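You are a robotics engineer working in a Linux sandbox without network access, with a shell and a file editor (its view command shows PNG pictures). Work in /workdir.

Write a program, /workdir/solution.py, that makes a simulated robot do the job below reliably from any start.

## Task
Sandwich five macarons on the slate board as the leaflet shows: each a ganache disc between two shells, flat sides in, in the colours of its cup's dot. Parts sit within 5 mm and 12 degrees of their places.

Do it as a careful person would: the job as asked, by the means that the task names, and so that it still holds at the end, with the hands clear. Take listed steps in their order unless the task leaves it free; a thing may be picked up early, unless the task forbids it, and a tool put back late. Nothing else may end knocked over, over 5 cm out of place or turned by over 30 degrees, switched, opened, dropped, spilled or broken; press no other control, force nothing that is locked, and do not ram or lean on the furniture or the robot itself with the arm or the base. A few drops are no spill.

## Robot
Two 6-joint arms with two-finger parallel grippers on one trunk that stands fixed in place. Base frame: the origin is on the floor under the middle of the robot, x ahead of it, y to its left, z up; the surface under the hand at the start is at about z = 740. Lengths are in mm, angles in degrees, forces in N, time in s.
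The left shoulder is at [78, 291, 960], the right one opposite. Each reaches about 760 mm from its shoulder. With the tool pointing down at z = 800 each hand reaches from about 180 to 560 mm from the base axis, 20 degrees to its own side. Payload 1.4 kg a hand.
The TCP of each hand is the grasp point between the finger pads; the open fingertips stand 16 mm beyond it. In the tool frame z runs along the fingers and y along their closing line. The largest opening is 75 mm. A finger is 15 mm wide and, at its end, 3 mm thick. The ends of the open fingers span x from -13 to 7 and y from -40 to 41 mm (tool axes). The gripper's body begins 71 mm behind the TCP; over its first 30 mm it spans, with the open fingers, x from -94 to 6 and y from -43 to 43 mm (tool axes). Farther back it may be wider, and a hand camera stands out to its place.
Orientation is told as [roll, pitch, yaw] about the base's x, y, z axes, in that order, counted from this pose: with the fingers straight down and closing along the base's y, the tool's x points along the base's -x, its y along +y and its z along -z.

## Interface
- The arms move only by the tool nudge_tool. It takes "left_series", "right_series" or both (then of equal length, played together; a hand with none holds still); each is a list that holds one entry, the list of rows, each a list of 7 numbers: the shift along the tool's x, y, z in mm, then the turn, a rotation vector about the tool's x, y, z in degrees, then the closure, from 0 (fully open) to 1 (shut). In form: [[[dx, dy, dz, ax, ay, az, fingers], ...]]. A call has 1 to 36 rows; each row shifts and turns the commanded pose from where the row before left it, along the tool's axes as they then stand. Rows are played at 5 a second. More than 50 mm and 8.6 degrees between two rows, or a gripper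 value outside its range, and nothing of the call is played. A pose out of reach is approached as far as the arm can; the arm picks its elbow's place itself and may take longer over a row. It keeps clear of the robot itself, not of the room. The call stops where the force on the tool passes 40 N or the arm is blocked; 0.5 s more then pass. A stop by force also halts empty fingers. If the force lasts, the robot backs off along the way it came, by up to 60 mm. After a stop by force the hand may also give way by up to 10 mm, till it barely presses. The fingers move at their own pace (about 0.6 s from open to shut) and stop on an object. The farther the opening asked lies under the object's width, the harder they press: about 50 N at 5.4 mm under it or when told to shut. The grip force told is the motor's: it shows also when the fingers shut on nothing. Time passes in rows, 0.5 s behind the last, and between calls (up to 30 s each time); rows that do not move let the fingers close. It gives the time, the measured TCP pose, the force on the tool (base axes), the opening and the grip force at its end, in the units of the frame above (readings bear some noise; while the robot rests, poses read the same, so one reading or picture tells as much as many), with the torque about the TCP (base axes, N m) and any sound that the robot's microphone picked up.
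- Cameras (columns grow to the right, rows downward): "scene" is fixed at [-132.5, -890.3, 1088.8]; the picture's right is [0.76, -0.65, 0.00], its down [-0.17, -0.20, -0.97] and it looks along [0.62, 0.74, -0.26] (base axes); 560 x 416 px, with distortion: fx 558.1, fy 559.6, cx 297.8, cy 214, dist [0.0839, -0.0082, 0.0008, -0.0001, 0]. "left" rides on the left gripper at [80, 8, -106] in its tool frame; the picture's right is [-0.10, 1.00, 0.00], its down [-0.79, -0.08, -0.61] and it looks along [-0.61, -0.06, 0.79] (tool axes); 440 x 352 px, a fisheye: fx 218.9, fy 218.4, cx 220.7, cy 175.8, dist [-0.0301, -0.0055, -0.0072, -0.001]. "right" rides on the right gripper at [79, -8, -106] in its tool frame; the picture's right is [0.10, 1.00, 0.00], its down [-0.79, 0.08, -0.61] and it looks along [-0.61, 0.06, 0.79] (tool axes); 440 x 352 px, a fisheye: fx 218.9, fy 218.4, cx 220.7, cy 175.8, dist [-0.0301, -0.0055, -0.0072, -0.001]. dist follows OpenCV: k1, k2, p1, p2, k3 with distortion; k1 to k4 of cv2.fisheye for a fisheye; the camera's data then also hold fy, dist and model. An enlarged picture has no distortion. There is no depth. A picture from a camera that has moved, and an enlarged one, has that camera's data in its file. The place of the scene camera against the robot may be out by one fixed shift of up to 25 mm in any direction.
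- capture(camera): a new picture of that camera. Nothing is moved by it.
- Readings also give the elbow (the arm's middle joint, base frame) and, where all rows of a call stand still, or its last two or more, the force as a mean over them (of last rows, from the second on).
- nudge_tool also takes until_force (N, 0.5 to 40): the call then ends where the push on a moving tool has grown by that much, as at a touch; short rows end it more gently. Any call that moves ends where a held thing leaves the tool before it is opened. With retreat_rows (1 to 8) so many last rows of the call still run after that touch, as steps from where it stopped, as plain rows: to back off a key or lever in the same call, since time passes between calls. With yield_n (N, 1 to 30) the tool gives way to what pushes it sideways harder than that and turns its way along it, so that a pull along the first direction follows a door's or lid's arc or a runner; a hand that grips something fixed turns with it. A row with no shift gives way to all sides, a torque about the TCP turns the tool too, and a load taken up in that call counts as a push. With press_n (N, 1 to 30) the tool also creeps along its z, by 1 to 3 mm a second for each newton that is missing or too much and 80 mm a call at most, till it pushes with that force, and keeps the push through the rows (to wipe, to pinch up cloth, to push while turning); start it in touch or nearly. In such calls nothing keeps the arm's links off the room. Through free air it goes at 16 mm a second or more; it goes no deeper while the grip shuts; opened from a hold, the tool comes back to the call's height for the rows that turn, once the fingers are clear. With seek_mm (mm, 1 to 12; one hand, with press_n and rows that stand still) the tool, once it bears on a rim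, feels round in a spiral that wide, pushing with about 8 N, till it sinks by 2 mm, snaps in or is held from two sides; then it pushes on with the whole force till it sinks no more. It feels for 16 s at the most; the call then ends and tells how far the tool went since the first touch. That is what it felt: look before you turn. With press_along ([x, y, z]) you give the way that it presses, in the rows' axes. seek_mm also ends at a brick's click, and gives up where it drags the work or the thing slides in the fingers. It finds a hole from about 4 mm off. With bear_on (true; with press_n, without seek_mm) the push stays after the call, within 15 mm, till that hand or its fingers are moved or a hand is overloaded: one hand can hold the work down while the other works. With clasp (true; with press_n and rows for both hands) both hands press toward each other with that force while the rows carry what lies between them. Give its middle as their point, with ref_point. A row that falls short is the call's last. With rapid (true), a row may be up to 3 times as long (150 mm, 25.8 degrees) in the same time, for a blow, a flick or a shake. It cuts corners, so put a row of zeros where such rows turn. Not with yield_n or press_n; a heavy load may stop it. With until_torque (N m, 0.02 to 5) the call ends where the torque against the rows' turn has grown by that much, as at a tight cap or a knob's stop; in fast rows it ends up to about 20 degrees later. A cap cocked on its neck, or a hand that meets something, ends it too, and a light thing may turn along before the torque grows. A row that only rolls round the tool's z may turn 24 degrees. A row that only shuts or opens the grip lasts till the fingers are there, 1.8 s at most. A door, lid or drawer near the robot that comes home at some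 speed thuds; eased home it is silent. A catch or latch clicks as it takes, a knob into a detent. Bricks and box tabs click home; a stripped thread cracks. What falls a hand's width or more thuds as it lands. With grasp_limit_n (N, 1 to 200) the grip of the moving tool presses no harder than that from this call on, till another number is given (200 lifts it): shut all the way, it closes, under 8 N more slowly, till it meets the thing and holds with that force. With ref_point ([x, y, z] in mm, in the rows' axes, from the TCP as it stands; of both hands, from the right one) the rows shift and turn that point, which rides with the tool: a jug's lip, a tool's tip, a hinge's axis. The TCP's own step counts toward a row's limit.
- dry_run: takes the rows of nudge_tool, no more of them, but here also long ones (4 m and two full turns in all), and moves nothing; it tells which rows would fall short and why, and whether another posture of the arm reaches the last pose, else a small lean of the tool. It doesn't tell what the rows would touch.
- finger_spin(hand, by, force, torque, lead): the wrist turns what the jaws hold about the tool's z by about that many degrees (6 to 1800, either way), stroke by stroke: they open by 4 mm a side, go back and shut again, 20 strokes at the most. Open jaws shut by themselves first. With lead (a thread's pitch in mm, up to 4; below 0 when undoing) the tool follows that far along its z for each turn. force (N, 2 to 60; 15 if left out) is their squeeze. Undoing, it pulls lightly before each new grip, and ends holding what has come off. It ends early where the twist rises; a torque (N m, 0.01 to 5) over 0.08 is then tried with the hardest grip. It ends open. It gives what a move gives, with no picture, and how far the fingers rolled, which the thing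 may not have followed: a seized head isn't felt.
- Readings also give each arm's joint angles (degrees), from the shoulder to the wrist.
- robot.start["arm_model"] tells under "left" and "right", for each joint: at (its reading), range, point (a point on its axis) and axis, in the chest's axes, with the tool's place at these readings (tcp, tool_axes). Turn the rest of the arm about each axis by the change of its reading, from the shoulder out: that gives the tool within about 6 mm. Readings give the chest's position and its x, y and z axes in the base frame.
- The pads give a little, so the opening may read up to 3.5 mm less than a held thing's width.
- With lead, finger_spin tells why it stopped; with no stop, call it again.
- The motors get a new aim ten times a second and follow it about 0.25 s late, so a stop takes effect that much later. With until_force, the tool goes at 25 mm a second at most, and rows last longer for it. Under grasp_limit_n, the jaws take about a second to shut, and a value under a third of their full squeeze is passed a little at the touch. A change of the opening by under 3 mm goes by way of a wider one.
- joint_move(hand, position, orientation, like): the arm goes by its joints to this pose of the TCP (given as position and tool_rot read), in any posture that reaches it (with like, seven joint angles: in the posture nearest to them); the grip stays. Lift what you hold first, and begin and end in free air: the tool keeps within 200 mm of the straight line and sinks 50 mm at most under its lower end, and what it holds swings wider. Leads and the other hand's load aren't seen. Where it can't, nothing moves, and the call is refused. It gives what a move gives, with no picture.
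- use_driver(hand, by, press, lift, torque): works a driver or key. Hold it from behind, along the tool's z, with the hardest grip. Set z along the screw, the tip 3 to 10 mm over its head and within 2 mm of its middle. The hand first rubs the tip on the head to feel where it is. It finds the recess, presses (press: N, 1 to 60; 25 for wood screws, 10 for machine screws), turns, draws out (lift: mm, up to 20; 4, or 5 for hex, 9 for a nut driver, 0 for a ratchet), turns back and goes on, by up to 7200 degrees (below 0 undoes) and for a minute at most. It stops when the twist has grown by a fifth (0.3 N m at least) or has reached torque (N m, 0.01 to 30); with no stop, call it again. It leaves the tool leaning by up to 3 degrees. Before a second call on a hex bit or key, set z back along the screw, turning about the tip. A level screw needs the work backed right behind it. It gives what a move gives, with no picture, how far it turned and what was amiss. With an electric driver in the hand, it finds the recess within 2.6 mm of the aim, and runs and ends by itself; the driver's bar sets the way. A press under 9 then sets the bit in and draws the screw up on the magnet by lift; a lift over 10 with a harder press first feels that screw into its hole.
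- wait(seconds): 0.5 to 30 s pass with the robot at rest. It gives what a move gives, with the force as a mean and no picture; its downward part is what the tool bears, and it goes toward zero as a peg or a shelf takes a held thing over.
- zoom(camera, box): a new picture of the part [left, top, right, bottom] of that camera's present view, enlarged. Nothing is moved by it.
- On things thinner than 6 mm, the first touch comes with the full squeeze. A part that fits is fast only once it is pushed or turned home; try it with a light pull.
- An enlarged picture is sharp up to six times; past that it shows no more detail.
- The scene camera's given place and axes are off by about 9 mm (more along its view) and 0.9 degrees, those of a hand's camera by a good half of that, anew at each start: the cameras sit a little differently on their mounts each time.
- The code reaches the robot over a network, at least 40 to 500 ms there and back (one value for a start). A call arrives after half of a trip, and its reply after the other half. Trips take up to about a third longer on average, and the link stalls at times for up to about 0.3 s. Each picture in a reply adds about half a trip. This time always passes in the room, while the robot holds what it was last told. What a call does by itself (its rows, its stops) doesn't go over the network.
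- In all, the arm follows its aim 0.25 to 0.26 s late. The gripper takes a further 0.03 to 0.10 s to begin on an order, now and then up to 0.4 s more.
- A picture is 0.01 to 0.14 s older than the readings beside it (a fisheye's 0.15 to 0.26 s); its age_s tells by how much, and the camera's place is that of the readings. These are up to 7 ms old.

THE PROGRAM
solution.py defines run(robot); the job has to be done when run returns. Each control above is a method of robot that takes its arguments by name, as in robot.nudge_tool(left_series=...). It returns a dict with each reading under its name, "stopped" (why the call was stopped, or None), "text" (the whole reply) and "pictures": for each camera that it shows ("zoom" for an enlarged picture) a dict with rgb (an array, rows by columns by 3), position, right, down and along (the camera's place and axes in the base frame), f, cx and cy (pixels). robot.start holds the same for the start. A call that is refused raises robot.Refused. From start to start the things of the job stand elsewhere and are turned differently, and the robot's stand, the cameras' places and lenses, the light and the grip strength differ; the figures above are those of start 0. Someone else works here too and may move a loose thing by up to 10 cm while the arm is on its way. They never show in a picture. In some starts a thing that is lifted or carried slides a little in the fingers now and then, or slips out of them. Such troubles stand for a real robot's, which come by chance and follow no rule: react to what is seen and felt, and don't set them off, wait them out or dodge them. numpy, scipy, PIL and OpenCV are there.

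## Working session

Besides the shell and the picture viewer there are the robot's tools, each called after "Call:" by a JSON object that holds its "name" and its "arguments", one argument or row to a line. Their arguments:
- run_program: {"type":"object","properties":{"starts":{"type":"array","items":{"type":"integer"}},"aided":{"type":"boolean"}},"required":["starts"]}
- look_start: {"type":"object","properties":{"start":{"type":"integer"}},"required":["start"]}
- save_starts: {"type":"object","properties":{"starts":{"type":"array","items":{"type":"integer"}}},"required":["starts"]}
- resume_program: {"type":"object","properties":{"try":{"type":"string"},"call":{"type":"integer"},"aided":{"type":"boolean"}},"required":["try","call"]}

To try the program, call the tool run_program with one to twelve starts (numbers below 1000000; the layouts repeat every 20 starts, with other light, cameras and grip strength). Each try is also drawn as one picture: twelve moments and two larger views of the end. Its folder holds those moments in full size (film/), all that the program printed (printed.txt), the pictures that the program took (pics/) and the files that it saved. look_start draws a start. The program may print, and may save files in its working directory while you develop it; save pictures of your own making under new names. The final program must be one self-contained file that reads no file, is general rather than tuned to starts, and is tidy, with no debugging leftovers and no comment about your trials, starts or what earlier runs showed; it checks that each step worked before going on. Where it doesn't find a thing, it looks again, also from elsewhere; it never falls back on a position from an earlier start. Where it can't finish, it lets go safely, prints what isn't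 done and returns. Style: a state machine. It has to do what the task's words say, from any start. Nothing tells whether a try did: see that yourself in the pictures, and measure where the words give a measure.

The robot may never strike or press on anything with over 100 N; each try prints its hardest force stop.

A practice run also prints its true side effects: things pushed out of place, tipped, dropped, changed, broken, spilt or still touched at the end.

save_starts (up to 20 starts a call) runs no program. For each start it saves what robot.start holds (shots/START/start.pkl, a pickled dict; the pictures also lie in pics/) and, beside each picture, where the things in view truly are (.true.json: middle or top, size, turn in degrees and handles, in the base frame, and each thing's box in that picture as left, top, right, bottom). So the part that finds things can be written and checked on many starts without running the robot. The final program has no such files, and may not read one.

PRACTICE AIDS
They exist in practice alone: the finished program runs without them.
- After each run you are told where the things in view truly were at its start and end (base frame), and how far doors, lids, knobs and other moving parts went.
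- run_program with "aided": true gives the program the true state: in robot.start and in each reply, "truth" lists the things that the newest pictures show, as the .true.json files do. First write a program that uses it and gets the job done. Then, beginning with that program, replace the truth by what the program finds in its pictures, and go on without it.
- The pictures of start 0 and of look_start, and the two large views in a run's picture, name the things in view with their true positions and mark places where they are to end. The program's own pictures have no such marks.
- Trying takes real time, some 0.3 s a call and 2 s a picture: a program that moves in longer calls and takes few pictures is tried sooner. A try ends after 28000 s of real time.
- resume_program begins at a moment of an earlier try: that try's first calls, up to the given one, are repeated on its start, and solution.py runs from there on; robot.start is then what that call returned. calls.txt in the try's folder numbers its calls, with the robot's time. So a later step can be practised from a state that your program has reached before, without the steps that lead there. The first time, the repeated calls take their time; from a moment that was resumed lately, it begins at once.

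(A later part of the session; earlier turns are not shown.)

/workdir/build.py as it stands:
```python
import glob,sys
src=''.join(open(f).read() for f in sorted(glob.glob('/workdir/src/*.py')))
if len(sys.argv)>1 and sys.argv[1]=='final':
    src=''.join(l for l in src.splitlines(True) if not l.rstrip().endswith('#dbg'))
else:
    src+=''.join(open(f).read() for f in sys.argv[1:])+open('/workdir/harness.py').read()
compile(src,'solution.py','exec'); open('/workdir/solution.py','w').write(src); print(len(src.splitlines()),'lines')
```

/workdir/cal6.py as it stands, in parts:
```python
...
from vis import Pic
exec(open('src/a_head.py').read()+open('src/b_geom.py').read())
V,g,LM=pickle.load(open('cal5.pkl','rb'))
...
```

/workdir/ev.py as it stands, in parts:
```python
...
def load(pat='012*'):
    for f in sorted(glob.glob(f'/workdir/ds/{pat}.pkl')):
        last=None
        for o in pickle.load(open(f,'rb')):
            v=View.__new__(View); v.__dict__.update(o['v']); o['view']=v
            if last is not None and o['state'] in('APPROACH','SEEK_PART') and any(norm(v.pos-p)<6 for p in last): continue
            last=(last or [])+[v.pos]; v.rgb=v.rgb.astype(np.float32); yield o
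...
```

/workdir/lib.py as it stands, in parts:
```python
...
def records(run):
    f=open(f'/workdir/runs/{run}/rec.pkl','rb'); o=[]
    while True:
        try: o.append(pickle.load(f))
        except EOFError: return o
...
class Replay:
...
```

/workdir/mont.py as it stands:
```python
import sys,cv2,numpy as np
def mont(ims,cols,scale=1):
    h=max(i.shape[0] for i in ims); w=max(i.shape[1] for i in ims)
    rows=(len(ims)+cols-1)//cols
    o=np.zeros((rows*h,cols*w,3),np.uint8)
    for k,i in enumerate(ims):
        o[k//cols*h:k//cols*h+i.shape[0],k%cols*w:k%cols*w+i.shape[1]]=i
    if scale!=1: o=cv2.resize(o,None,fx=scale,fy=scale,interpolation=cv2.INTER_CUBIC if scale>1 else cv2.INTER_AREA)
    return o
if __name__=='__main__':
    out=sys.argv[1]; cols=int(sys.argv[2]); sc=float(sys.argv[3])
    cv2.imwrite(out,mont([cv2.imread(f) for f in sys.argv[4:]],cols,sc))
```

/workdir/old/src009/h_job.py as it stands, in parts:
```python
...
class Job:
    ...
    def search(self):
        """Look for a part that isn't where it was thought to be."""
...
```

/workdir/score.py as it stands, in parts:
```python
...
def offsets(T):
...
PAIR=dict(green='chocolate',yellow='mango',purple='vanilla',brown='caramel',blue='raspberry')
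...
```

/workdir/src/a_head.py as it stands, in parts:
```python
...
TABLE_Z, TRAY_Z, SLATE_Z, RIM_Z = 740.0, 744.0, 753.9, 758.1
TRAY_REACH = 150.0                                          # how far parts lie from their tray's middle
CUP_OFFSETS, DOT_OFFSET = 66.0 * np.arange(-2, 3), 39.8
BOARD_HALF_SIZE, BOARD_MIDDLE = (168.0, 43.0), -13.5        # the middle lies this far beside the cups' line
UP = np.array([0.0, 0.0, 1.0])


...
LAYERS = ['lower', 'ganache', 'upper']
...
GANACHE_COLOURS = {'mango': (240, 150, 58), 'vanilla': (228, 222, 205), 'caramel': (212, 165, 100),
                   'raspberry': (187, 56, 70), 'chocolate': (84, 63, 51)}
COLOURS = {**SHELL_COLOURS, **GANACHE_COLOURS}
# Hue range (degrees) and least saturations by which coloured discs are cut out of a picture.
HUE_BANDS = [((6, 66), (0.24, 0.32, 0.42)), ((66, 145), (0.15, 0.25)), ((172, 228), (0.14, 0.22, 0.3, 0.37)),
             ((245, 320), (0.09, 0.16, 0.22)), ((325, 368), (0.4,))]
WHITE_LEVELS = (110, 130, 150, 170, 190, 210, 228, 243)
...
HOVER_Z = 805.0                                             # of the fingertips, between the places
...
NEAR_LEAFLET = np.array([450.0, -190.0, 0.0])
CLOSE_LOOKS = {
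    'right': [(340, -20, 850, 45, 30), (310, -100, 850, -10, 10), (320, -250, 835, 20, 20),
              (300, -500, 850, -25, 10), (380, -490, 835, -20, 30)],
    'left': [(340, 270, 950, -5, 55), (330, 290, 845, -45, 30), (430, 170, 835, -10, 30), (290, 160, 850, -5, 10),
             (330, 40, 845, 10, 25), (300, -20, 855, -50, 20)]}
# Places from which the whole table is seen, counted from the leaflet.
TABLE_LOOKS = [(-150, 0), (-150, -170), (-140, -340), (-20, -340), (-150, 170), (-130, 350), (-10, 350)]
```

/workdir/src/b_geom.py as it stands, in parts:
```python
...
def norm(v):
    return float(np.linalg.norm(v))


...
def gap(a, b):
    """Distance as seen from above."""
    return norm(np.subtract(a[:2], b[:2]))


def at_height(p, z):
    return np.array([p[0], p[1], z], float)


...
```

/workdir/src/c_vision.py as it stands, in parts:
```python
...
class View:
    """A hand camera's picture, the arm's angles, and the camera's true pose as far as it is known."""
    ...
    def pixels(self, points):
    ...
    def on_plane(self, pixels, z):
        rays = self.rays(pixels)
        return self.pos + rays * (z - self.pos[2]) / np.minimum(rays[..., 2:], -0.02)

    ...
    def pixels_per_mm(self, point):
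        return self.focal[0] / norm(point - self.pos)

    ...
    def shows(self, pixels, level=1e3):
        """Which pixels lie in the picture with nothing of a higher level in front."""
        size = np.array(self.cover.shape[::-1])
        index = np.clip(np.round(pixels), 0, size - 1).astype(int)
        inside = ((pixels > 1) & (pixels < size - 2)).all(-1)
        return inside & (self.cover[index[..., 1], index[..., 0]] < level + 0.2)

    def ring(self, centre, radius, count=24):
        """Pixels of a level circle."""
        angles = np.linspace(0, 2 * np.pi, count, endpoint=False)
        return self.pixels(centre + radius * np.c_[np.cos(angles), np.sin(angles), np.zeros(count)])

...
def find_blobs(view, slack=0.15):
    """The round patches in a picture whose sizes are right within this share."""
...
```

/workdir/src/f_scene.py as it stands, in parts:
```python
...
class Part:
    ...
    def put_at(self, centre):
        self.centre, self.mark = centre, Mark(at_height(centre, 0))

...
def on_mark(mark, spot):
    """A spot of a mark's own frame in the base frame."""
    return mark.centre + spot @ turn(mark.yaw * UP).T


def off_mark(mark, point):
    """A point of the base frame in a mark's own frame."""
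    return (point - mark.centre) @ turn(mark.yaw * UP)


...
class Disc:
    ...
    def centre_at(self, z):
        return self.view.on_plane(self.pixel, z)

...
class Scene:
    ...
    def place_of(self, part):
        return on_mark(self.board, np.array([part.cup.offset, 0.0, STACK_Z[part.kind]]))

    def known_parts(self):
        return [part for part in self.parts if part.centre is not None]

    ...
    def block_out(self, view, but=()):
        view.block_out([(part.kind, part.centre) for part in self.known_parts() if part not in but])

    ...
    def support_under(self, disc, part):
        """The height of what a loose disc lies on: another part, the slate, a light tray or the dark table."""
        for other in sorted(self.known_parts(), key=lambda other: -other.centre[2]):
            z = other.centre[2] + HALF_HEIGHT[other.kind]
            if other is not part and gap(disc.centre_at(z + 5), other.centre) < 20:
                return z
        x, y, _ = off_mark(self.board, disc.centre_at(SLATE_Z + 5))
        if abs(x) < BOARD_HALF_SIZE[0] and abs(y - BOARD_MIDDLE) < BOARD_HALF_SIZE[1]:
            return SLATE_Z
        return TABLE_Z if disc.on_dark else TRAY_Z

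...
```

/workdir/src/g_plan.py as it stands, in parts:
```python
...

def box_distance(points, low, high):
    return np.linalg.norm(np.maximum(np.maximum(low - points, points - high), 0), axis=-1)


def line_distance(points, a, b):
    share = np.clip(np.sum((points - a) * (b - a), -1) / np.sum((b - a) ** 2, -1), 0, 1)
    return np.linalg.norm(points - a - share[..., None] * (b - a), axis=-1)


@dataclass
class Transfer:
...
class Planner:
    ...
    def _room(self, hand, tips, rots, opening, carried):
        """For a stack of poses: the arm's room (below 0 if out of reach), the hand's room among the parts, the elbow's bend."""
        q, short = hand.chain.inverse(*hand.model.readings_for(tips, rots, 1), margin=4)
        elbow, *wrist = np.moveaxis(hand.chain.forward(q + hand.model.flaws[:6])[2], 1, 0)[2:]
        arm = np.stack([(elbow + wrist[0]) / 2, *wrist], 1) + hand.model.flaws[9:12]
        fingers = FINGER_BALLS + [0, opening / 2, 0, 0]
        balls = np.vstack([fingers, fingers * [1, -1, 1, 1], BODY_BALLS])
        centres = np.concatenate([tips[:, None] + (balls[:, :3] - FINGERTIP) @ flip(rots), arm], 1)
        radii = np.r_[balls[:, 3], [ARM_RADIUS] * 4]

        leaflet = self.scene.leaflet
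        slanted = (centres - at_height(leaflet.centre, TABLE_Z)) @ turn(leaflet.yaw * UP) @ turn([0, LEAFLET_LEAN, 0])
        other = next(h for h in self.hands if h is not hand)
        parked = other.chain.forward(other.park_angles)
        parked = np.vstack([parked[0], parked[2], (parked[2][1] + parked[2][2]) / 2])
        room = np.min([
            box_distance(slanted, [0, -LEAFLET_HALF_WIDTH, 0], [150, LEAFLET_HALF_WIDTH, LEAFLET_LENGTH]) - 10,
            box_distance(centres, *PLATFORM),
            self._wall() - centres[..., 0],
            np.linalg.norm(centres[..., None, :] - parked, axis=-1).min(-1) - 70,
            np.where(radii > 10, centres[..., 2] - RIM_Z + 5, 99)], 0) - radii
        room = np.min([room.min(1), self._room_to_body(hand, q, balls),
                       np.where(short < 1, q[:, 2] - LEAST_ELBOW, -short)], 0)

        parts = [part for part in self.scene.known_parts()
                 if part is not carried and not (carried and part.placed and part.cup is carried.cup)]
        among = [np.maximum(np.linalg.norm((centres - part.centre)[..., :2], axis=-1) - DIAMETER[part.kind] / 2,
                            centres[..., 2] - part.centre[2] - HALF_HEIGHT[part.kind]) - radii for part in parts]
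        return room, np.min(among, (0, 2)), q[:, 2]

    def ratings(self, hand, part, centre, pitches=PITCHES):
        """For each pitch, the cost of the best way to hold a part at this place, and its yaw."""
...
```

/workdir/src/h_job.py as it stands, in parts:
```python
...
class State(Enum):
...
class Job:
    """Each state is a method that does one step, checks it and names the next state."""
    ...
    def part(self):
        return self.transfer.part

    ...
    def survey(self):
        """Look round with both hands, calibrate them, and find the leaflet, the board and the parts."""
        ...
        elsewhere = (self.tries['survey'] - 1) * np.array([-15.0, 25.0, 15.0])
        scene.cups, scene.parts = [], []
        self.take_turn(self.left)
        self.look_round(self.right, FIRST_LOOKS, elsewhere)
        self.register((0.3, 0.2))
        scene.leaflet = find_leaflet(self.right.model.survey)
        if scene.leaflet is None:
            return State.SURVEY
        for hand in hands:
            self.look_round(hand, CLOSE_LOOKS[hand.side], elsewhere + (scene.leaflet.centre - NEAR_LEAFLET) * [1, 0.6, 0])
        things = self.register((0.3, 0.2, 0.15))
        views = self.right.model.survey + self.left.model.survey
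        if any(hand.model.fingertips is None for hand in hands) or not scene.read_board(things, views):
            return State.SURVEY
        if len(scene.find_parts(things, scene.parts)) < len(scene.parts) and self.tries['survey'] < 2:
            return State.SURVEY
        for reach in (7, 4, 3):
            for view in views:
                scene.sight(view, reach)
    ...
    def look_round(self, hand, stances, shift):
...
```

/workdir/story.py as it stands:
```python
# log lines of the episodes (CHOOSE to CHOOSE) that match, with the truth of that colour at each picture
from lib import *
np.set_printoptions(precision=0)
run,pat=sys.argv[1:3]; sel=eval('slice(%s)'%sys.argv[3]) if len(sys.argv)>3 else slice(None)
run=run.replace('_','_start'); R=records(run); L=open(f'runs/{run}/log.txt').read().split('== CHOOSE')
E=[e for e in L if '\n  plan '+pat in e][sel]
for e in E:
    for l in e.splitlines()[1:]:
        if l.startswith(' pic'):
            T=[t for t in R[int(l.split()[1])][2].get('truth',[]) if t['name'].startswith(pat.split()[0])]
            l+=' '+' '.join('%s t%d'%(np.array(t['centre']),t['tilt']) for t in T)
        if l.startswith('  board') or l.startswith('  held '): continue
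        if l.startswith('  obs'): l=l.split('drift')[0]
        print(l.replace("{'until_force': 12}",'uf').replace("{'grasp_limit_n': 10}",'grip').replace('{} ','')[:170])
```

```bash
cd /workdir && rm ds/strays_*; (python3 ds2.py 020_start21 020_start22 020_start24 &  python3 ds2.py 020_start25 020_start27 020_start29; wait) 2>&1 | tail; cat > t64.py <<'EOF'
from ev import *
import lib
rows=[]
for f in sorted(glob.glob('ds/020*.pkl')+glob.glob('ds/01[2568]*.pkl')):
    for o in pickle.load(open(f,'rb')):
        if o['state']!='SEEK_PART': continue
        v=View.__new__(View); v.__dict__.update(o['v']); v.rgb=v.rgb.astype(np.float32); v.block_out()
        res=[]
        for bands in ([], eval(sys.argv[1])):
            lib.HUE_BANDS[5:]=bands; res.append([b for b in find_blobs(v,0.18) if b.sort=='disc'])
        for k,n,c,t in o['T']:
            if k in LAYERS and n==o['target'][0] and (t>4 or c[2]<747 or 752<c[2]<766 and k!='lower') and v.shows(v.ring(c,20)).all() and v.pixels_per_mm(c)>.7:
                hit=[any(gap(v.on_plane(v.pixels(b.centre),c[2]),c)<10 for b in B) for B in res]
                rows.append(hit)
                if not all(hit): print(o['run'],o['n'],n,k,c.round(),t,hit,'%.2f'%v.pixels_per_mm(c))
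print(len(rows),np.sum(rows,0))
EOF
python3 t64.py "[((6,28),(0.32,)),((38,66),(0.32,))]"
```

```text
020_start21 132
020_start22 178
020_start24 115
020_start25 192
020_start27 123
020_start29 163
012_start15 116 yellow lower [ 462. -189.  761.] 13 [False, False] 0.99
012_start15 120 yellow lower [ 464. -188.  761.] 13 [False, False] 0.99
012_start15 124 yellow lower [ 464. -191.  761.] 13 [False, False] 0.99
012_start15 128 yellow lower [ 463. -190.  761.] 13 [False, False] 1.00
012_start15 132 yellow lower [ 463. -191.  761.] 13 [False, False] 0.99
012_start15 136 yellow lower [ 463. -188.  761.] 13 [False, False] 0.99
012_start15 140 yellow lower [ 462. -191.  761.] 13 [False, False] 0.99
012_start15 144 yellow lower [ 463. -187.  761.] 13 [False, False] 0.99
012_start15 150 yellow lower [ 463. -190.  761.] 13 [False, False] 1.00
012_start15 154 yellow lower [ 463. -187.  761.] 13 [False, False] 0.99
012_start8 138 yellow lower [299. -90. 761.] 11 [False, False] 1.05
012_start8 144 yellow lower [300. -90. 761.] 11 [False, False] 1.04
012_start8 148 yellow lower [301. -89. 761.] 11 [False, False] 1.03
012_start8 152 yellow lower [299. -89. 761.] 11 [False, False] 1.03
012_start8 156 yellow lower [300. -91. 761.] 11 [False, False] 1.05
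012_start8 160 yellow lower [301. -89. 761.] 11 [False, False] 1.03
012_start8 164 yellow lower [301. -89. 761.] 11 [False, False] 1.05
012_start8 168 yellow lower [302. -89. 761.] 11 [False, False] 1.03
012_start8 172 yellow lower [299. -89. 761.] 11 [False, False] 1.02
012_start8 176 yellow lower [301. -89. 761.] 11 [False, False] 1.03
020_start24 342 blue upper [ 404. -122.  773.] 56 [False, False] 1.03
020_start24 344 blue upper [ 407. -119.  773.] 56 [False, False] 0.86
020_start24 346 blue upper [ 404. -121.  773.] 56 [False, False] 1.09
020_start24 348 blue upper [ 407. -121.  773.] 56 [False, False] 0.85
020_start24 352 blue upper [ 406. -118.  773.] 56 [False, False] 0.81
020_start24 360 blue upper [ 405. -119.  773.] 56 [False, False] 0.90
020_start25 57 green lower [ 354. -120.  764.] 10 [False, False] 1.06
020_start25 59 green lower [ 357. -121.  764.] 10 [False, False] 0.94
020_start25 64 green lower [ 354. -122.  764.] 10 [False, False] 0.86
020_start27 86 yellow lower [ 408. -123.  763.] 23 [False, False] 0.99
020_start27 88 yellow lower [ 411. -121.  763.] 23 [False, False] 0.85
020_start27 181 brown lower [ 399. -170.  763.] 21 [False, False] 0.99
020_start27 183 brown lower [ 404. -169.  763.] 21 [False, True] 0.85
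020_start27 185 brown lower [ 401. -171.  763.] 21 [False, True] 1.01
020_start27 187 brown lower [ 403. -170.  763.] 21 [False, False] 0.86
020_start27 191 brown lower [ 404. -169.  763.] 21 [False, True] 0.83
020_start27 199 brown lower [ 402. -169.  763.] 21 [False, True] 0.87
020_start27 230 yellow lower [ 435. -180.  761.] 11 [False, True] 0.98
020_start27 234 yellow lower [ 438. -175.  761.] 11 [False, True] 0.96
020_start27 236 yellow lower [ 439. -176.  761.] 11 [False, False] 0.83
020_start27 238 yellow lower [ 437. -179.  761.] 11 [False, False] 0.96
020_start27 240 yellow lower [ 439. -176.  761.] 11 [False, True] 0.85
020_start27 244 yellow lower [ 439. -176.  761.] 11 [False, False] 0.78
020_start27 252 yellow lower [ 438. -176.  761.] 11 [False, False] 0.80
108 [64 71]
```

```bash
cd /workdir && python3 - <<'EOF'
f='src/a_head.py'; s=open(f).read()
a='''HUE_BANDS = [((6, 66), (0.24, 0.32, 0.42)), ((66, 145), (0.15, 0.25)), ((172, 228), (0.14, 0.22, 0.3, 0.37)),
             ((245, 320), (0.09, 0.16, 0.22)), ((325, 368), (0.4,))]'''
b='''HUE_BANDS = [((6, 66), (0.24, 0.32, 0.42)), ((6, 28), (0.32,)), ((38, 66), (0.32,)), ((66, 145), (0.15, 0.25)),
             ((172, 228), (0.14, 0.22, 0.3, 0.37)), ((245, 320), (0.09, 0.16, 0.22)), ((325, 368), (0.4,))]'''
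assert a in s; open(f,'w').write(s.replace(a,b))
EOF
python3 score.py $(ls runs | grep ^020); python3 story.py 020_22 "blue" | grep -v -E '^ move|^   to' | cut -c1-150 | head -70
```

```text
start21  l1.8>1.8 g1.5>0.3 u0.3>0.3 | l0.7>0.7 g0.4>1.3 u2.4>2.4 | l0.6>0.6 g1.5>1.5 u1.5>1.5 | l1.7>1.0 g0.4>0.4 u0.8>0.8 | l1.1>0.8 g0.8>0.8 u0.8>0.8
start22  l0.7>0.3 g1.3>1.7 u1.3>1.3 | l0.7>0.3 g1.3>1.1 u1.2>1.2 | l1.5>0.5 g1.8>2.7 u1.0>1.0 | l2.3>1.3 g2.2>1.3 u0.6>0.6 | l1.2>4.0 g3.1>1.2 u2.1>2.1
start24  l1.4>2.3 g1.4>1.4 u1.5>1.5 | l - > -  g - > -  u - > -  | l0.8>1.4 g0.5>0.5 u0.5>0.8 | l1.2>0.5 g0.5>0.5 u1.2>1.2 | l3.8>0.8 g0.6>0.6 u - > - 
start25  l5.3>0.8 g1.9>1.9 u0.8>0.8 | l1.0>1.0 g1.0>0.7 u1.4>1.4 | l0.9>0.6 g0.9>0.9 u0.6>0.6 | l2.8>0.4 g0.8>0.8 u1.8>1.8 | l0.3>0.8 g1.2>1.2 u1.1>1.1
start27  l - > -  g - > -  u - > -  | l3.9>8.0 g - > -  u - > -  | l1.2>1.1 g1.6>1.6 u0.6>0.6 | l - > -  g - > -  u - > -  | l1.1>0.8 g0.8>0.8 u2.1>2.1
start29  l2.5>1.6 g1.9>1.9 u1.6>1.6 | l1.7>1.3 g1.5>1.5 u1.7>1.7 | l2.0>0.7 g1.1>2.0 u1.3>1.3 | l0.3>0.3 g0.3>0.3 u1.5>1.5 | l3.0>1.5 g0.7>0.7 u2.0>2.0
  plan blue lower shell right 20.0 None 0.35739938074496985
== APPROACH blue lower shell
 pic 63 zoom right [390. 111. 749.] t180 [400. 178. 749.] t0
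  obs ['grel 1.0', 'yell 1.0', 'purl 1.0', 'blul 0.7', 'greu -1.0', 'yelu 0.0', 'puru -0.9', 'brou -1.0', 'bluu -0.8'] 9 
  side 1.0
 pic 65 zoom right [390. 111. 749.] t180 [400. 178. 749.] t0
  obs ['grel 1.0', 'yell 1.0', 'purl 1.0', 'blul 1.0', 'yelu 0.0', 'puru -0.9', 'brou -1.0', 'bluu -0.8'] 8 
== GRASP blue lower shell
== CARRY blue lower shell
== AIM blue lower shell
 pic 71 zoom right [ 518. -343.  804.] t180 [400. 178. 749.] t0
  obs [] 0 
== SEEK_BOARD blue lower shell
 pic 73 capture right [ 518. -345.  856.] t179 [400. 178. 749.] t0
 pic 75 capture right [ 451. -342.  857.] t179 [400. 178. 749.] t0
== CARRY blue lower shell
== AIM blue lower shell
 pic 77 zoom right [ 496. -346.  805.] t180 [400. 178. 749.] t0
  obs [] 4 
== CLOSE_IN blue lower shell
 pic 79 zoom right [ 497. -344.  771.] t180 [400. 178. 749.] t0
  obs [] 4 
== SET_DOWN blue lower shell
 pic 83 zoom right [ 496. -343.  761.] t180 [400. 178. 749.] t0
  obs [] 4 
  rests [-0.6 -0.4  1.4] by grip [-0.6 -0.4  1.4] ('TRUE', (array([-1. ,  0.3,  1.3]), 180))
== RELEASE blue lower shell
== CHECK blue lower shell
 pic 86 zoom right [ 496. -344.  759.] t180 [400. 178. 749.] t0
  obs ['blul 1.0'] 5 
  check [ 0.5 -0.3 -0.1] 1.0 ('TRUE', (array([-1. , -0.7, -0.7]), 180))
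  plan blue lower shell right 15.0 None 0.0
== APPROACH blue lower shell
 pic 348 zoom right [ 495. -339.  760.] t174 [400. 178. 749.] t0
  obs ['blul 1.0', 'rasg 0.0'] 7 
  side 1.0
 pic 350 zoom right [ 495. -339.  760.] t174 [400. 178. 749.] t0
  obs ['blul 1.0', 'rasg 0.0'] 7 
== GRASP blue lower shell
== CARRY blue lower shell
== AIM blue lower shell
 pic 357 zoom right [ 496. -340.  808.] t171 [400. 178. 749.] t0
  obs ['rasg 0.0'] 6 
== CLOSE_IN blue lower shell
 pic 359 zoom right [ 497. -343.  770.] t171 [400. 178. 749.] t0
  obs ['rasg 0.0'] 6 
== SET_DOWN blue lower shell
 pic 362 zoom right [ 496. -344.  762.] t171 [400. 178. 749.] t0
  obs ['rasg 0.0'] 6 
  rests [ 1.3 -0.3  0.9] by grip [ 0.8 -0.5  1.2] ('TRUE', (array([-1. , -0.7,  2.3]), 171))
== RELEASE blue lower shell
== CHECK blue lower shell
 pic 365 zoom right [ 496. -343.  759.] t179 [400. 178. 749.] t0
  obs ['blul 1.0', 'rasg 0.0'] 7 
  check [-0.2 -0.  -0.1] 1.0 ('TRUE', (array([-1. ,  0.3, -0.7]), 179))
  plan blue upper shell left 15.0 [326.9 120.6 749. ] 2.5
== APPROACH blue upper shell
 pic 533 zoom left [ 492. -343.  761.] t172 [401. 178. 749.] t0
  obs ['brou -1.0', 'bluu -0.8'] 2 
  side -1.0
 pic 535 zoom left [ 492. -343.  761.] t172 [401. 178. 749.] t0
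  obs ['brou -1.0', 'bluu -1.0'] 2 
== GRASP blue upper shell
== CARRY blue upper shell
== AIM blue upper shell
 pic 541 zoom left [ 492. -343.  761.] t172 [323. 121. 808.] t0
  obs ['brou -1.0'] 1 
== CLOSE_IN blue upper shell
 pic 543 zoom left [ 492. -343.  761.] t172 [322. 121. 760.] t0
  obs [] 0 
```

```bash
cd /workdir && python3 - <<'EOF'
from lib import *
np.set_printoptions(precision=0)
R=records('020_start22'); L=open('runs/020_start22/log.txt').read().splitlines()
on=False
for l in L:
    if l.startswith(' pic'):
        n=int(l.split()[1]); on=365<=n<=392
        if on: l+=' '+' '.join('%s t%d'%(np.array(t['centre']),t['tilt']) for t in R[n][2]['truth'] if t['name'].split()[0] in('blue','raspberry') and t['centre'][1]<0)
    if on and not l.startswith('  obs'): print(l[:160].replace("{'until_force': 12}",'uf'))
EOF
```

```text
 pic 365 zoom right [ 496. -343.  759.] t179 [ 477. -399.  751.] t23
  board 5 of 5 [ 0. -0.  0.] [0.1 0.2 0.1]
  check [-0.2 -0.  -0.1] 1.0 ('TRUE', (array([-1. ,  0.3, -0.7]), 179))
== CHOOSE blue lower shell
  plan raspberry ganache right 15.0 None 0.0
== APPROACH raspberry ganache
 move r 3 {} t 645.9 F [1.7, -0.3, -0.3] w 50.3 0.0  
   to [ 477.1 -399.1  805. ] -13 15 miss [-2.2 -0.5 -0.7]
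 pic 367 zoom right [ 496. -343.  759.] t179 [ 477. -399.  751.] t23
  board 3 of 3 [ 0. -0. -0.] [0.2 0.  0. ]
  side 0.0
 move r 5 {} t 648.5 F [-0.3, -0.3, 0.8] w 50.3 0.1  
   to [ 477.7 -398.9  758.8] -13 15 miss [-0.1  0.8 -1.4]
 pic 369 zoom right [ 496. -343.  759.] t179 [ 477. -399.  751.] t23
  board 3 of 3 [ 0.2  0.2 -0.2] [0.1 0.2 0.2]
== GRASP raspberry ganache
 move r 3 uf t 651.0 F [-4.4, -0.2, 11.7] w 50.3 0.1  
   to [ 477.1 -398.7  750.6] -13 15 miss [0.4 0.4 3.3]
 move r 2 uf t 652.9 F [-1.7, 0.4, 6.7] w 50.3 0.0 stopped in row 2 (right hand): the force on the tool changed by as much as was asked; the co
   to [ 477.1 -398.7  747.6] -13 15 miss [ 0.6 -0.1  7. ]
 move r 5 {} t 654.9 F [-0.4, -0.3, -1.7] w 50.3 0.0  
   to [ 477.7 -398.8  805. ] -13 15 miss [-1.2 -1.  -2.5]
== CHOOSE raspberry ganache
  plan raspberry ganache right 15.0 None 0.4444444444444444
== APPROACH raspberry ganache
 move r 7 {} t 657.4 F [0.5, -0.4, 0.4] w 50.3 0.0  
   to [ 478.  -396.9  805. ] -43 15 miss [ 0.4  1.3 -0.8]
 pic 374 zoom right [ 496. -343.  759.] t179 [ 478. -399.  751.] t23
  board 3 of 3 [ 0.  -0.  -0.1] [0.2 0.1 0. ]
  side 0.0
 move r 5 {} t 660.1 F [0.0, -1.1, 0.7] w 50.3 0.1  
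   to [ 478.4 -397.   759.5] -43 15 miss [-0.4  0.5  1.4]
 pic 376 zoom right [ 496. -343.  759.] t179 [ 478. -399.  751.] t23
  board 3 of 3 [ 0.1 -0.2 -0.1] [0.1 0.2 0.1]
== GRASP raspberry ganache
 move r 3 uf t 662.3 F [-0.9, -1.5, 11.0] w 50.3 0.1  
   to [ 477.8 -397.1  751.3] -43 15 miss [-0.1  2.2  2.7]
 move r 3 uf t 663.9 F [-4.1, 0.5, 20.0] w 50.3 0.0  
   to [ 477.8 -397.1  748.3] -43 15 miss [-0.5  2.   3.9]
 move r 5 {} t 665.8 F [-0.2, -0.9, -0.4] w 50.3 0.0  
   to [ 477.3 -395.   805. ] -43 14 miss [-0.1 -2.8 -8.8]
== CHOOSE raspberry ganache
  plan raspberry ganache right 15.0 None 0.4444444444444444
== APPROACH raspberry ganache
 move r 12 {} t 669.2 F [-0.2, -0.4, -1.2] w 50.3 0.1  
   to [ 476.9 -400.8  805. ] 17 15 miss [-1.4  0.  -0.7]
 pic 381 zoom right [ 496. -343.  759.] t179 [ 478. -399.  751.] t23
  board 6 of 6 [-0.1 -0.1  0.1] [0.1 0.4 0.1]
  side 0.0
 move r 5 {} t 671.8 F [0.4, 0.3, 0.4] w 50.3 0.1  
   to [ 479.3 -401.6  759.7] 17 15 miss [1.8 0.1 0.6]
 pic 383 zoom right [ 496. -343.  759.] t179 [ 478. -399.  751.] t23
  board 4 of 4 [-0.2 -0.3  0.1] [0.3 0.8 0.2]
== GRASP raspberry ganache
 move r 3 uf t 674.2 F [-1.6, 0.1, 6.7] w 50.3 0.1  
   to [ 478.7 -401.8  751. ] 17 15 miss [-0.6  0.7  2.8]
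 move r 3 uf t 675.7 F [-4.4, -0.8, 18.7] w 50.3 0.6  
   to [ 478.7 -401.8  748. ] 17 15 miss [-1.   0.6  4.2]
 move r 5 {} t 677.9 F [-0.7, -0.9, -0.8] w 50.3 0.0  
   to [ 477.7 -401.2  805. ] 17 15 miss [ 1.1 -0.4 -7.1]
== CHOOSE raspberry ganache
  plan raspberry ganache right 25.0 None 1.388888888888889
== APPROACH raspberry ganache
 move r 7 {} t 680.4 F [2.3, 0.3, -0.8] w 50.3 0.1  
   to [ 479.7 -400.1  805. ] -13 25 miss [-1.2  0.1  0. ]
 pic 388 zoom right [ 496. -343.  759.] t179 [ 478. -399.  751.] t23
  board 3 of 3 [ 0.2  0.1 -0.1] [0.2 0.1 0.1]
  side 0.0
 move r 5 {} t 683.2 F [0.2, 0.5, 1.0] w 50.3 0.1  
   to [ 478.5 -399.5  759.9] -13 25 miss [ 0.1 -1.   0.3]
 pic 390 zoom right [ 496. -343.  759.] t179 [ 478. -399.  751.] t23
  board 3 of 3 [ 0.4  0.1 -0.2] [0.2 0.1 0.3]
== GRASP raspberry ganache
 move r 3 uf t 685.7 F [-1.6, -1.2, 5.8] w 50.3 0.0 stopped in row 3 (right hand): the force on the tool changed by as much as was asked; the c
   to [ 478.2 -399.1  751.3] -13 25 miss [-0.3 -0.4  3.8]
 move r 5 {} t 687.7 F [1.3, -0.4, -0.9] w 50.3 0.0  
   to [ 478.  -399.5  805. ] -13 25 miss [-0.2  1.1 -0. ]
== CHOOSE raspberry ganache
  plan raspberry ganache right 15.0 None 1.7777777777777777
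== APPROACH raspberry ganache
 move r 12 {} t 691.1 F [-2.3, 0.5, -1.0] w 50.3 0.0  
   to [ 479.8 -396.1  805. ] -73 15 miss [ 0.1 -0.2 -1.2]
```

```bash
cd /workdir && python3 - <<'EOF'
def sub(f,a,b):
    s=open(f).read(); assert s.count(a)==1,(f,a,s.count(a)); open(f,'w').write(s.replace(a,b))
sub('src/a_head.py','''TRAY_REACH = 150.0                                          # how far parts lie from their tray's middle
CUP_OFFSETS, DOT_OFFSET = 66.0 * np.arange(-2, 3), 39.8
BOARD_HALF_SIZE, BOARD_MIDDLE = (168.0, 43.0), -13.5        # the middle lies this far beside the cups' line
''','''CUP_OFFSETS, DOT_OFFSET = 66.0 * np.arange(-2, 3), 39.8
SLATE = np.array([-168, -56.5, 0]), np.array([168, 29.5, SLATE_Z])      # its corners, from the middle cup
TRAY_REACH = 150.0                                                      # of the parts from their tray's middle
''')
sub('src/f_scene.py','''        x, y, _ = off_mark(self.board, disc.centre_at(SLATE_Z + 5))
        if abs(x) < BOARD_HALF_SIZE[0] and abs(y - BOARD_MIDDLE) < BOARD_HALF_SIZE[1]:
            return SLATE_Z
''','''        if self.slate_distance(disc.centre_at(SLATE_Z + 5) - 6 * UP) == 0:
            return SLATE_Z
''')
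sub('src/f_scene.py','''    def known_parts(self):''','''    def slate_distance(self, points):
        return box_distance(off_mark(self.board, points), *SLATE)

    def known_parts(self):''')
box='''def box_distance(points, low, high):
    return np.linalg.norm(np.maximum(np.maximum(low - points, points - high), 0), axis=-1)


def line_distance(points, a, b):
    share = np.clip(np.sum((points - a) * (b - a), -1) / np.sum((b - a) ** 2, -1), 0, 1)
    return np.linalg.norm(points - a - share[..., None] * (b - a), axis=-1)


'''
sub('src/g_plan.py',box,'')
sub('src/b_geom.py','def at_height(p, z):',box+'def at_height(p, z):')
sub('src/g_plan.py','''        return room, np.min(among, (0, 2)), q[:, 2]''','''        return room, np.min([*among, self.scene.slate_distance(centres) - radii], (0, 2)), q[:, 2]''')
EOF
cat > t66.py <<'EOF'
from lib import *
R=records('020_start22'); job=Job(Replay(R))
while job.survey() is State.SURVEY: pass
S,P=job.scene,job.planner
p=[p for p in S.parts if p.name=='raspberry'][0]
for loc in ([150,-75,744],[185,-20,744],[0,50,744],[0,-80,744],[0,-35,758]):
    p.put_at(on_mark(S.board,np.array(loc,float)))
    for h in (job.right,):
        c,y=P.ratings(h,p,p.centre); print(loc,c.round(1),y.round())
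print(S.board)
for k in LAYERS:
    q=[p for p in S.parts if p.kind==k][2]; print(k,P.ratings(job.right,q,S.place_of(q))[0])
EOF
python3 t66.py
```

```text
[150, -75, 744] [7.3 5.5 3.6 1.9 0.7 0.1 0.2 0.7 1.6 2.8 4.6 8.1] [ 19.  19.  19.  19.   4.   4. -11. -11. -11. -11. -11. -11.]
[185, -20, 744] [ 6.2  4.6  3.3  2.5  2.   1.9  2.3  3.2  4.3  5.6  7.7 11.7] [-73. -73. -73. -73. -73. -73. -73. -73. -88. -88. -88. -88.]
[0, 50, 744] [inf inf inf inf inf inf 3.1 2.7 3.5 4.7 6.3 8.5] [-64. -64. -64. -64. -64. -64.  -4.  -4.  -4.  -4.  -4.  11.]
[0, -80, 744] [8.2 5.9 3.4 1.4 0.3 0.  0.2 0.7 1.6 2.8 4.6 8.1] [-2. -2. -2. -2. 13. 13. 13. 13. 13. 13. 13. 13.]
[0, -35, 758] [6.5 4.3 2.5 1.5 0.9 0.7 0.8 1.3 2.1 3.3 4.8 6.9] [12. 12. 12. 12. 12. 12. 12. 12. 12. 12. 12. 12.]
Mark(centre=array([ 488.88, -213.65,    0.  ]), yaw=np.float64(-85.2100033550853), anchor=None)
lower [ inf 4.73 2.2  0.79 0.17 0.   0.17 0.69 1.56 2.78 4.34 6.27]
ganache [6.62 4.08 1.89 0.7  0.17 0.   0.17 0.69 1.56 2.78 4.34 6.25]
upper [6.   3.56 1.71 0.69 0.17 0.   0.17 0.69 1.56 2.78 4.34 6.25]
```

```bash
cd /workdir && python3 score.py $(ls runs | grep ^018)
```

```text
start40  l2.8>0.9 g0.9>1.8 u3.6>1.8 | l1.8>0.9 g0.9>1.1 u0.9>0.9 | l0.9>0.1 g2.3>3.2 u2.2>2.2 | l1.2>1.2 g0.6>0.6 u2.6>2.6 | l2.2>1.2 g3.2>3.2 u1.3>1.3
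start43  l2.6>1.6 g3.5>3.5 u1.6>1.6 | l1.2>1.2 g1.4>1.4 u1.7>1.7 | l1.5>0.8 g0.8>0.8 u1.4>1.4 | l1.3>0.4 g0.4>0.4 u0.7>0.7 | l3.2>1.0 g1.5>1.5 u0.7>0.7
start46  l0.8>1.7 g1.7>1.7 u1.7>1.7 | l1.4>1.4 g1.8>1.8 u2.8>2.8 | l1.7>1.2 g4.0>4.0 u1.6>1.6 | l1.2>1.2 g1.7>1.7 u2.2>2.2 | l0.9>0.9 g0.4>0.4 u0.4>0.4
start48  l0.3>1.2 g3.6>3.6 u2.2>2.2 | l0.8>1.1 g1.4>1.4 u0.8>0.8 | l1.6>0.5 g2.0>2.0 u1.0>1.0 | l1.3>1.0 g0.7>1.7 u1.6>1.6 | l2.4>1.8 g1.8>1.8 u2.4>2.4
start49  l2.3>0.9 g5.0>2.5 u3.9>3.9 | l1.7>1.3 g2.2>2.2 u2.3>2.3 | l0.7>0.7 g2.0>2.0 u1.1>1.1 | l0.3>0.3 g1.7>1.7 u0.3>0.3 | l0.6>0.7 g2.5>2.5 u2.0>2.0
start51  l1.3>0.3 g0.8>0.8 u1.5>1.5 | l0.8>0.8 g0.8>0.8 u0.8>0.8 | l1.2>1.2 g2.3>2.3 u0.8>0.8 | l1.0>1.0 g2.9>2.9 u1.0>1.0 | l1.7>1.7 g0.7>0.7 u0.9>0.9
start52  l0.8>1.7 g1.6>1.6 u0.8>0.8 | l1.2>1.2 g2.0>2.4 u1.0>1.0 | l1.8>0.9 g1.5>0.6 u1.7>1.7 | l0.8>1.2 g1.0>1.0 u2.1>2.1 | l1.0>1.0 g1.0>1.0 u2.5>2.5
start53  l1.6>0.7 g1.6>1.6 u0.8>0.8 | l1.1>1.1 g1.7>2.5 u1.9>1.9 | l2.5>0.9 g2.0>1.5 u1.8>1.8 | l1.9>1.0 g1.1>2.1 u2.8>2.8 | l1.0>0.4 g2.4>1.4 u1.0>1.0
start54  l1.6>0.2 g1.3>1.3 u0.2>0.2 | l1.5>0.8 g3.4>3.4 u2.4>2.4 | l0.9>0.5 g3.1>3.1 u0.5>0.5 | l0.3>1.2 g1.2>1.2 u1.4>1.4 | l4.4>0.6 g1.6>1.6 u2.5>2.5
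start55  l0.8>0.3 g1.1>1.1 u1.1>1.1 | l1.7>0.7 g0.7>0.7 u1.9>1.9 | l1.9>0.9 g1.7>1.7 u1.7>1.7 | l0.8>0.8 g1.8>1.8 u1.6>1.6 | l2.2>1.4 g1.2>1.2 u2.1>2.1
start56  l0.9>0.9 g1.1>1.9 u0.9>0.9 | l0.7>0.7 g1.6>1.6 u2.1>2.1 | l0.4>0.4 g0.6>0.6 u1.8>1.8 | l1.4>0.8 g0.3>0.3 u1.9>1.9 | l1.1>1.1 g1.1>1.1 u1.7>1.7
start8   l1.4>1.2 g1.2>1.2 u1.7>1.7 | l1.1>1.1 g1.9>3.3 u0.8>0.8 | l0.9>0.5 g2.8>2.8 u1.4>1.4 | l3.0>1.0 g1.0>1.2 u1.6>1.6 | l3.2>1.8 g0.9>0.9 u2.0>2.0
```

```bash
cd /workdir && cat t42.py t49.py | head -60
```

```text
# 'below' and 'check' and 'rests' errors vs truth, per colour
from lib import *
import re,collections
from score import nums
D=collections.defaultdict(list)
for run in sys.argv[1:]:
    st=None
    for l in open(f'runs/{run}/log.txt'):
        if l.startswith('=='): st=l.split()
        elif l.startswith(('  below','  check','  rests')) and 'TRUE' in l and 'array' in l:
            a=re.search(r'\[(.*?)\]',l); t=re.search(r'array\(\[(.*?)\]',l)
            e=nums(a.group(1)); t=nums(t.group(1))
            if len(e)==3 and norm(t[:2])<15 and norm(e[:2])<15:
                D[l.split()[0],st[3],st[2] if st[3]=='ganache' or l.startswith('  below') and st[3]=='upper' else ''].append(np.r_[e-t,norm(t[:2])])
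for k in sorted(D):
    d=np.array(D[k]); r=np.linalg.norm(d[:,:2],axis=1); print(k,len(d),'err mean',d[:,:3].mean(0),'rms %.2f max %.1f'%(np.sqrt((r**2).mean()),r.max()),'true off rms %.2f max %.1f'%(np.sqrt((d[:,3]**2).mean()),d[:,3].max()))
from lib import *
import re
from score import nums
np.set_printoptions(precision=1)
kind=sys.argv[1]; A=[]
for run in sys.argv[2:]:
    st=None; rest=None
    for l in open(f'runs/{run}/log.txt'):
        if l.startswith('=='):
            st=l.split()
            if st[1]=='SET_DOWN': steps=[]
            if st[1]=='CHOOSE': rest=None
        elif st[1]=='SET_DOWN' and l.startswith(' move') and 'until' in l: F=nums(l.split('F')[1])[:3]
        elif st[1]=='SET_DOWN' and l.startswith('   to'):
            n=nums(l)
            if n[2]<783 and not (steps and n[2]>steps[-1][2]+5): steps.append(np.r_[n[:3]+n[5:8],F[2]]); yaw=n[3]
        elif l.startswith('  rests') and 'array' in l and st[3]==kind: rest=nums(re.search(r'array\(\[(.*?)\]',l).group(1)); S=np.array(steps)
        elif l.startswith('  check') and 'array' in l and rest is not None and norm(rest)<9:
            t=nums(re.search(r'array\(\[(.*?)\]',l).group(1)); d=(t-rest)@turn(yaw*UP); A.append(np.r_[d[:2],S[-1,3],norm(t[:2]),norm(rest[:2])])
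            if norm(d[:2])>1.5: print(run,st[2],'shift',d[:2],'rest',rest,'->',t,'tipz',S[:,2],'F',S[:,3])
A=np.array(A); print(len(A),'shift sd',A[:,:2].std(0),'F',np.percentile(A[:,2],[10,50,90]),'final rms',np.sqrt((A[:,3]**2).mean()),'rest rms',np.sqrt((A[:,4]**2).mean()))
```

```bash
cd /workdir && python3 t42.py $(ls runs | grep -E '^(018|020)'); python3 t49.py ganache $(ls runs | grep -E '^(018|020)') | cut -c1-170;  python3 t49.py upper $(ls runs | grep -E '^(018|020)') | cut -c1-170
```

```text
('below', 'ganache', 'caramel') 17 err mean [1.  0.4 0.6] rms 1.29 max 2.2 true off rms 1.34 max 2.3
('below', 'ganache', 'chocolate') 19 err mean [0.8 0.3 0.6] rms 1.40 max 2.6 true off rms 1.60 max 2.7
('below', 'ganache', 'mango') 17 err mean [0.5 0.4 0.7] rms 1.15 max 1.8 true off rms 2.22 max 7.8
('below', 'ganache', 'raspberry') 20 err mean [1.1 0.4 0.5] rms 1.64 max 3.1 true off rms 2.36 max 5.2
('below', 'ganache', 'vanilla') 19 err mean [0.8 0.5 0.4] rms 1.23 max 2.0 true off rms 1.85 max 6.3
('below', 'upper', 'blue') 17 err mean [0.3 0.1 0.4] rms 1.18 max 1.7 true off rms 1.50 max 3.2
('below', 'upper', 'brown') 17 err mean [-0.2  0.2  0.6] rms 0.93 max 1.6 true off rms 1.24 max 2.9
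('below', 'upper', 'green') 20 err mean [ 0.2 -0.1  0.3] rms 1.10 max 2.2 true off rms 1.80 max 3.6
('below', 'upper', 'purple') 18 err mean [-0.2 -0.   0.6] rms 0.85 max 1.9 true off rms 1.97 max 4.0
('below', 'upper', 'yellow') 16 err mean [ 0.2 -0.2  0.5] rms 1.14 max 1.8 true off rms 1.56 max 3.4
('check', 'ganache', 'caramel') 17 err mean [-0.2  0.   0.6] rms 0.80 max 1.6 true off rms 1.32 max 2.9
('check', 'ganache', 'chocolate') 21 err mean [0.3 0.1 0.3] rms 1.16 max 2.4 true off rms 2.16 max 4.9
('check', 'ganache', 'mango') 16 err mean [-0.2 -0.3  0.6] rms 0.87 max 1.6 true off rms 1.65 max 3.4
('check', 'ganache', 'raspberry') 19 err mean [-0.1  0.1  0.5] rms 1.05 max 1.9 true off rms 1.58 max 3.2
('check', 'ganache', 'vanilla') 18 err mean [-0.2 -0.1  0.7] rms 0.73 max 1.8 true off rms 2.00 max 4.0
('check', 'lower', '') 94 err mean [0.7 0.2 0.3] rms 1.24 max 2.6 true off rms 1.82 max 5.3
('check', 'upper', '') 173 err mean [ 0.2  0.  -0.3] rms 0.97 max 2.2 true off rms 1.66 max 3.8
('rests', 'ganache', 'caramel') 22 err mean [0.  0.1 0.2] rms 1.33 max 2.6 true off rms 1.44 max 2.9
('rests', 'ganache', 'chocolate') 22 err mean [ 0.2 -0.3  0.4] rms 1.35 max 2.2 true off rms 2.51 max 4.9
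('rests', 'ganache', 'mango') 24 err mean [-0.4  0.1  0.5] rms 1.04 max 1.7 true off rms 1.99 max 4.5
('rests', 'ganache', 'raspberry') 26 err mean [0.3 0.2 0.1] rms 1.59 max 3.3 true off rms 1.64 max 3.4
('rests', 'ganache', 'vanilla') 21 err mean [-1.  -0.3  0.9] rms 1.25 max 1.9 true off rms 2.24 max 3.7
('rests', 'lower', '') 105 err mean [ 0.5 -0.  -0.2] rms 1.52 max 4.3 true off rms 1.97 max 7.3
('rests', 'upper', '') 145 err mean [-0.1  0.2  5.7] rms 1.49 max 4.8 true off rms 1.63 max 5.0
018_start55 caramel shift [-0.9 -2. ] rest [ 0.7  0.2 -0.4] -> [-0.3 -1.8  0.6] tipz [769.4 765.3 764.7] F [ 1.   4.  11.6]
020_start22 raspberry shift [ 2.1 -0.8] rest [1.  1.3 0.6] -> [3.  0.3 0.6] tipz [769.  766.5 764.7] F [0.9 3.7 8.4]
020_start24 vanilla shift [-1.8 -1.4] rest [ 0.6  2.4 -0.4] -> [-0.4  0.4 -0.4] tipz [769.3 765.8] F [-0.3  5.3]
89 shift sd [0.4 0.4] F [2.1 6.2 9.8] final rms 1.7947175922565244 rest rms 1.7675921538838957
018_start52 yellow shift [2.2 0.1] rest [-1.  -0.6  0.4] -> [1.  0.4 0.4] tipz [775.8 773.8] F [0.4 1.7]
86 shift sd [0.5 0.3] F [0.2 0.9 2.5] final rms 1.6653444367527266 rest rms 1.5903414873893051
```

```bash
cd /workdir && cat > t67.py <<'EOF'
from score import *
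A=[]
for run in sys.argv[1:]:
    last={}
    for name,kw,r in records(run):
        if r.get('truth') and r.get('pictures'): last.update(offsets(r['truth']))
    for s,g in PAIR.items():
        if all(k in last for k in((s,'l'),(g,'g'),(s,'u'))):
            l,ga,u=(last[k] for k in((s,'l'),(g,'g'),(s,'u')))
            A.append([gap(l[0],[0,0]),gap(ga[0],[0,0]),gap(u[0],[0,0]),gap(ga[0],l[0]),gap(u[0],ga[0]),gap(u[0],l[0]),l[1],ga[1],u[1]])
A=np.array(A); print(len(A),'cols: l g u g-l u-g u-l tilts'); print(np.percentile(A,[50,90,97,100],0).round(1))
EOF
python3 t67.py $(ls runs | grep -E '^(018|020)')
```

```text
85 cols: l g u g-l u-g u-l tilts
[[0.9 1.5 1.5 1.4 1.4 1.4 0.  0.  0. ]
 [1.6 2.9 2.3 2.8 3.  2.2 0.  0.  0. ]
 [1.8 3.5 2.7 3.4 3.4 3.1 0.  0.  0. ]
 [4.  4.  3.9 5.1 4.5 6.  7.  7.  7. ]]
```

```bash
cd /workdir && python3 build.py final && python3 - <<'EOF'
import ast,re,collections
s=open('solution.py').read(); t=ast.parse(s)
names=collections.Counter(re.findall(r'[A-Za-z_]\w*',s))
defs=[n.name for n in ast.walk(t) if isinstance(n,(ast.FunctionDef,ast.ClassDef))]+[x.id for n in t.body if isinstance(n,ast.Assign) for y in n.targets for x in ast.walk(y) if isinstance(x,ast.Name)]
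print('once:',[d for d in defs if names[d]<2])
attrs={n.attr for n in ast.walk(t) if isinstance(n,ast.Attribute) and isinstance(n.ctx,ast.Store)}; loads={n.attr for n in ast.walk(t) if isinstance(n,ast.Attribute) and isinstance(n.ctx,ast.Load)}
print('attrs never read:',attrs-loads)
for f in ast.walk(t):
    if isinstance(f,ast.FunctionDef):
        st={n.id for n in ast.walk(f) if isinstance(n,ast.Name) and isinstance(n.ctx,ast.Store)}|{a.arg for a in f.args.args}; ld={n.id for n in ast.walk(f) if isinstance(n,ast.Name) and isinstance(n.ctx,ast.Load)}
        if st-ld-{'_','self'}: print(f.name,st-ld-{'_','self'})
for i,l in enumerate(s.splitlines(),1):
    if len(l)>120: print(i,len(l),l.strip()[:150])
print([l for l in s.splitlines() if re.search(r'dbg|truth|TRUE|open\(|pickle|start \d|trial',l)])
EOF
```

```text
1845 lines
once: ['__str__', 'choose', 'approach', 'aim', 'close_in', 'set_down', 'release', 'check', 'seek_part', 'seek_board', 'turn_back', 'inspect', 'wind_up']
attrs never read: set()
1068 122 return next((other for other in self.parts if other.name == part.name and other is not part and other.mark), None)
1216 125 """Learn from a picture taken at work.  Gives the loose parts that it confirms, and whether it confirms the board."""
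1300 128 """For a stack of poses: the arm's room (below 0 if out of reach), the hand's room among the parts, the elbow's bend."""
1376 121 spots = [at_height(place, HOVER_Z + 50) + [x, y, 0] for x, y in ((0, 0), (-70, 0), (0, 110), (0, -110), (80, 0))]
1582 122 self.look_round(hand, CLOSE_LOOKS[hand.side], elsewhere + (scene.leaflet.centre - NEAR_LEAFLET) * [1, 0.6, 0])
[]
```

```bash
cd /workdir && python3 - <<'EOF'
def sub(f,a,b):
    s=open(f).read(); assert s.count(a)==1,(f,a,s.count(a)); open(f,'w').write(s.replace(a,b))
F='src/f_scene.py'; G='src/g_plan.py'; J='src/h_job.py'
sub(F,'''        return next((other for other in self.parts if other.name == part.name and other is not part and other.mark), None)''',
'''        twins = (other for other in self.parts if other.name == part.name and other is not part and other.mark)
        return next(twins, None)''')
sub(F,'''"""Learn from a picture taken at work.  Gives the loose parts that it confirms, and whether it confirms the board."""''',
'''"""Learn from a picture taken at work; gives the loose parts that it confirms, and whether the board too."""''')
sub(G,'''"""For a stack of poses: the arm's room (below 0 if out of reach), the hand's room among the parts, the elbow's bend."""''',
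'''"""For a stack of poses: the arm's room (below 0 if out of reach), the fingers' room and the elbow's bend."""''')
sub(G,'''        spots = [at_height(place, HOVER_Z + 50) + [x, y, 0] for x, y in ((0, 0), (-70, 0), (0, 110), (0, -110), (80, 0))]''',
'''        spots = [at_height(place, HOVER_Z + 50) + [x, y, 0] for x, y in NEARBY_LOOKS]''')
sub('src/a_head.py','''# Places from which the whole table is seen, counted from the leaflet.
''','''# Places from which a lost thing is sought: first counted from its last place, then from the leaflet.
NEARBY_LOOKS = [(0, 0), (-70, 0), (0, 110), (0, -110), (80, 0)]
''')
sub(J,'''        for hand in hands:
            self.look_round(hand, CLOSE_LOOKS[hand.side], elsewhere + (scene.leaflet.centre - NEAR_LEAFLET) * [1, 0.6, 0])
''','''        shift = elsewhere + (scene.leaflet.centre - NEAR_LEAFLET) * [1, 0.6, 0]
        for hand in hands:
            self.look_round(hand, CLOSE_LOOKS[hand.side], shift)
''')
EOF
python3 build.py final && cp solution.py old/final_1.py
```

```text
1848 lines
```

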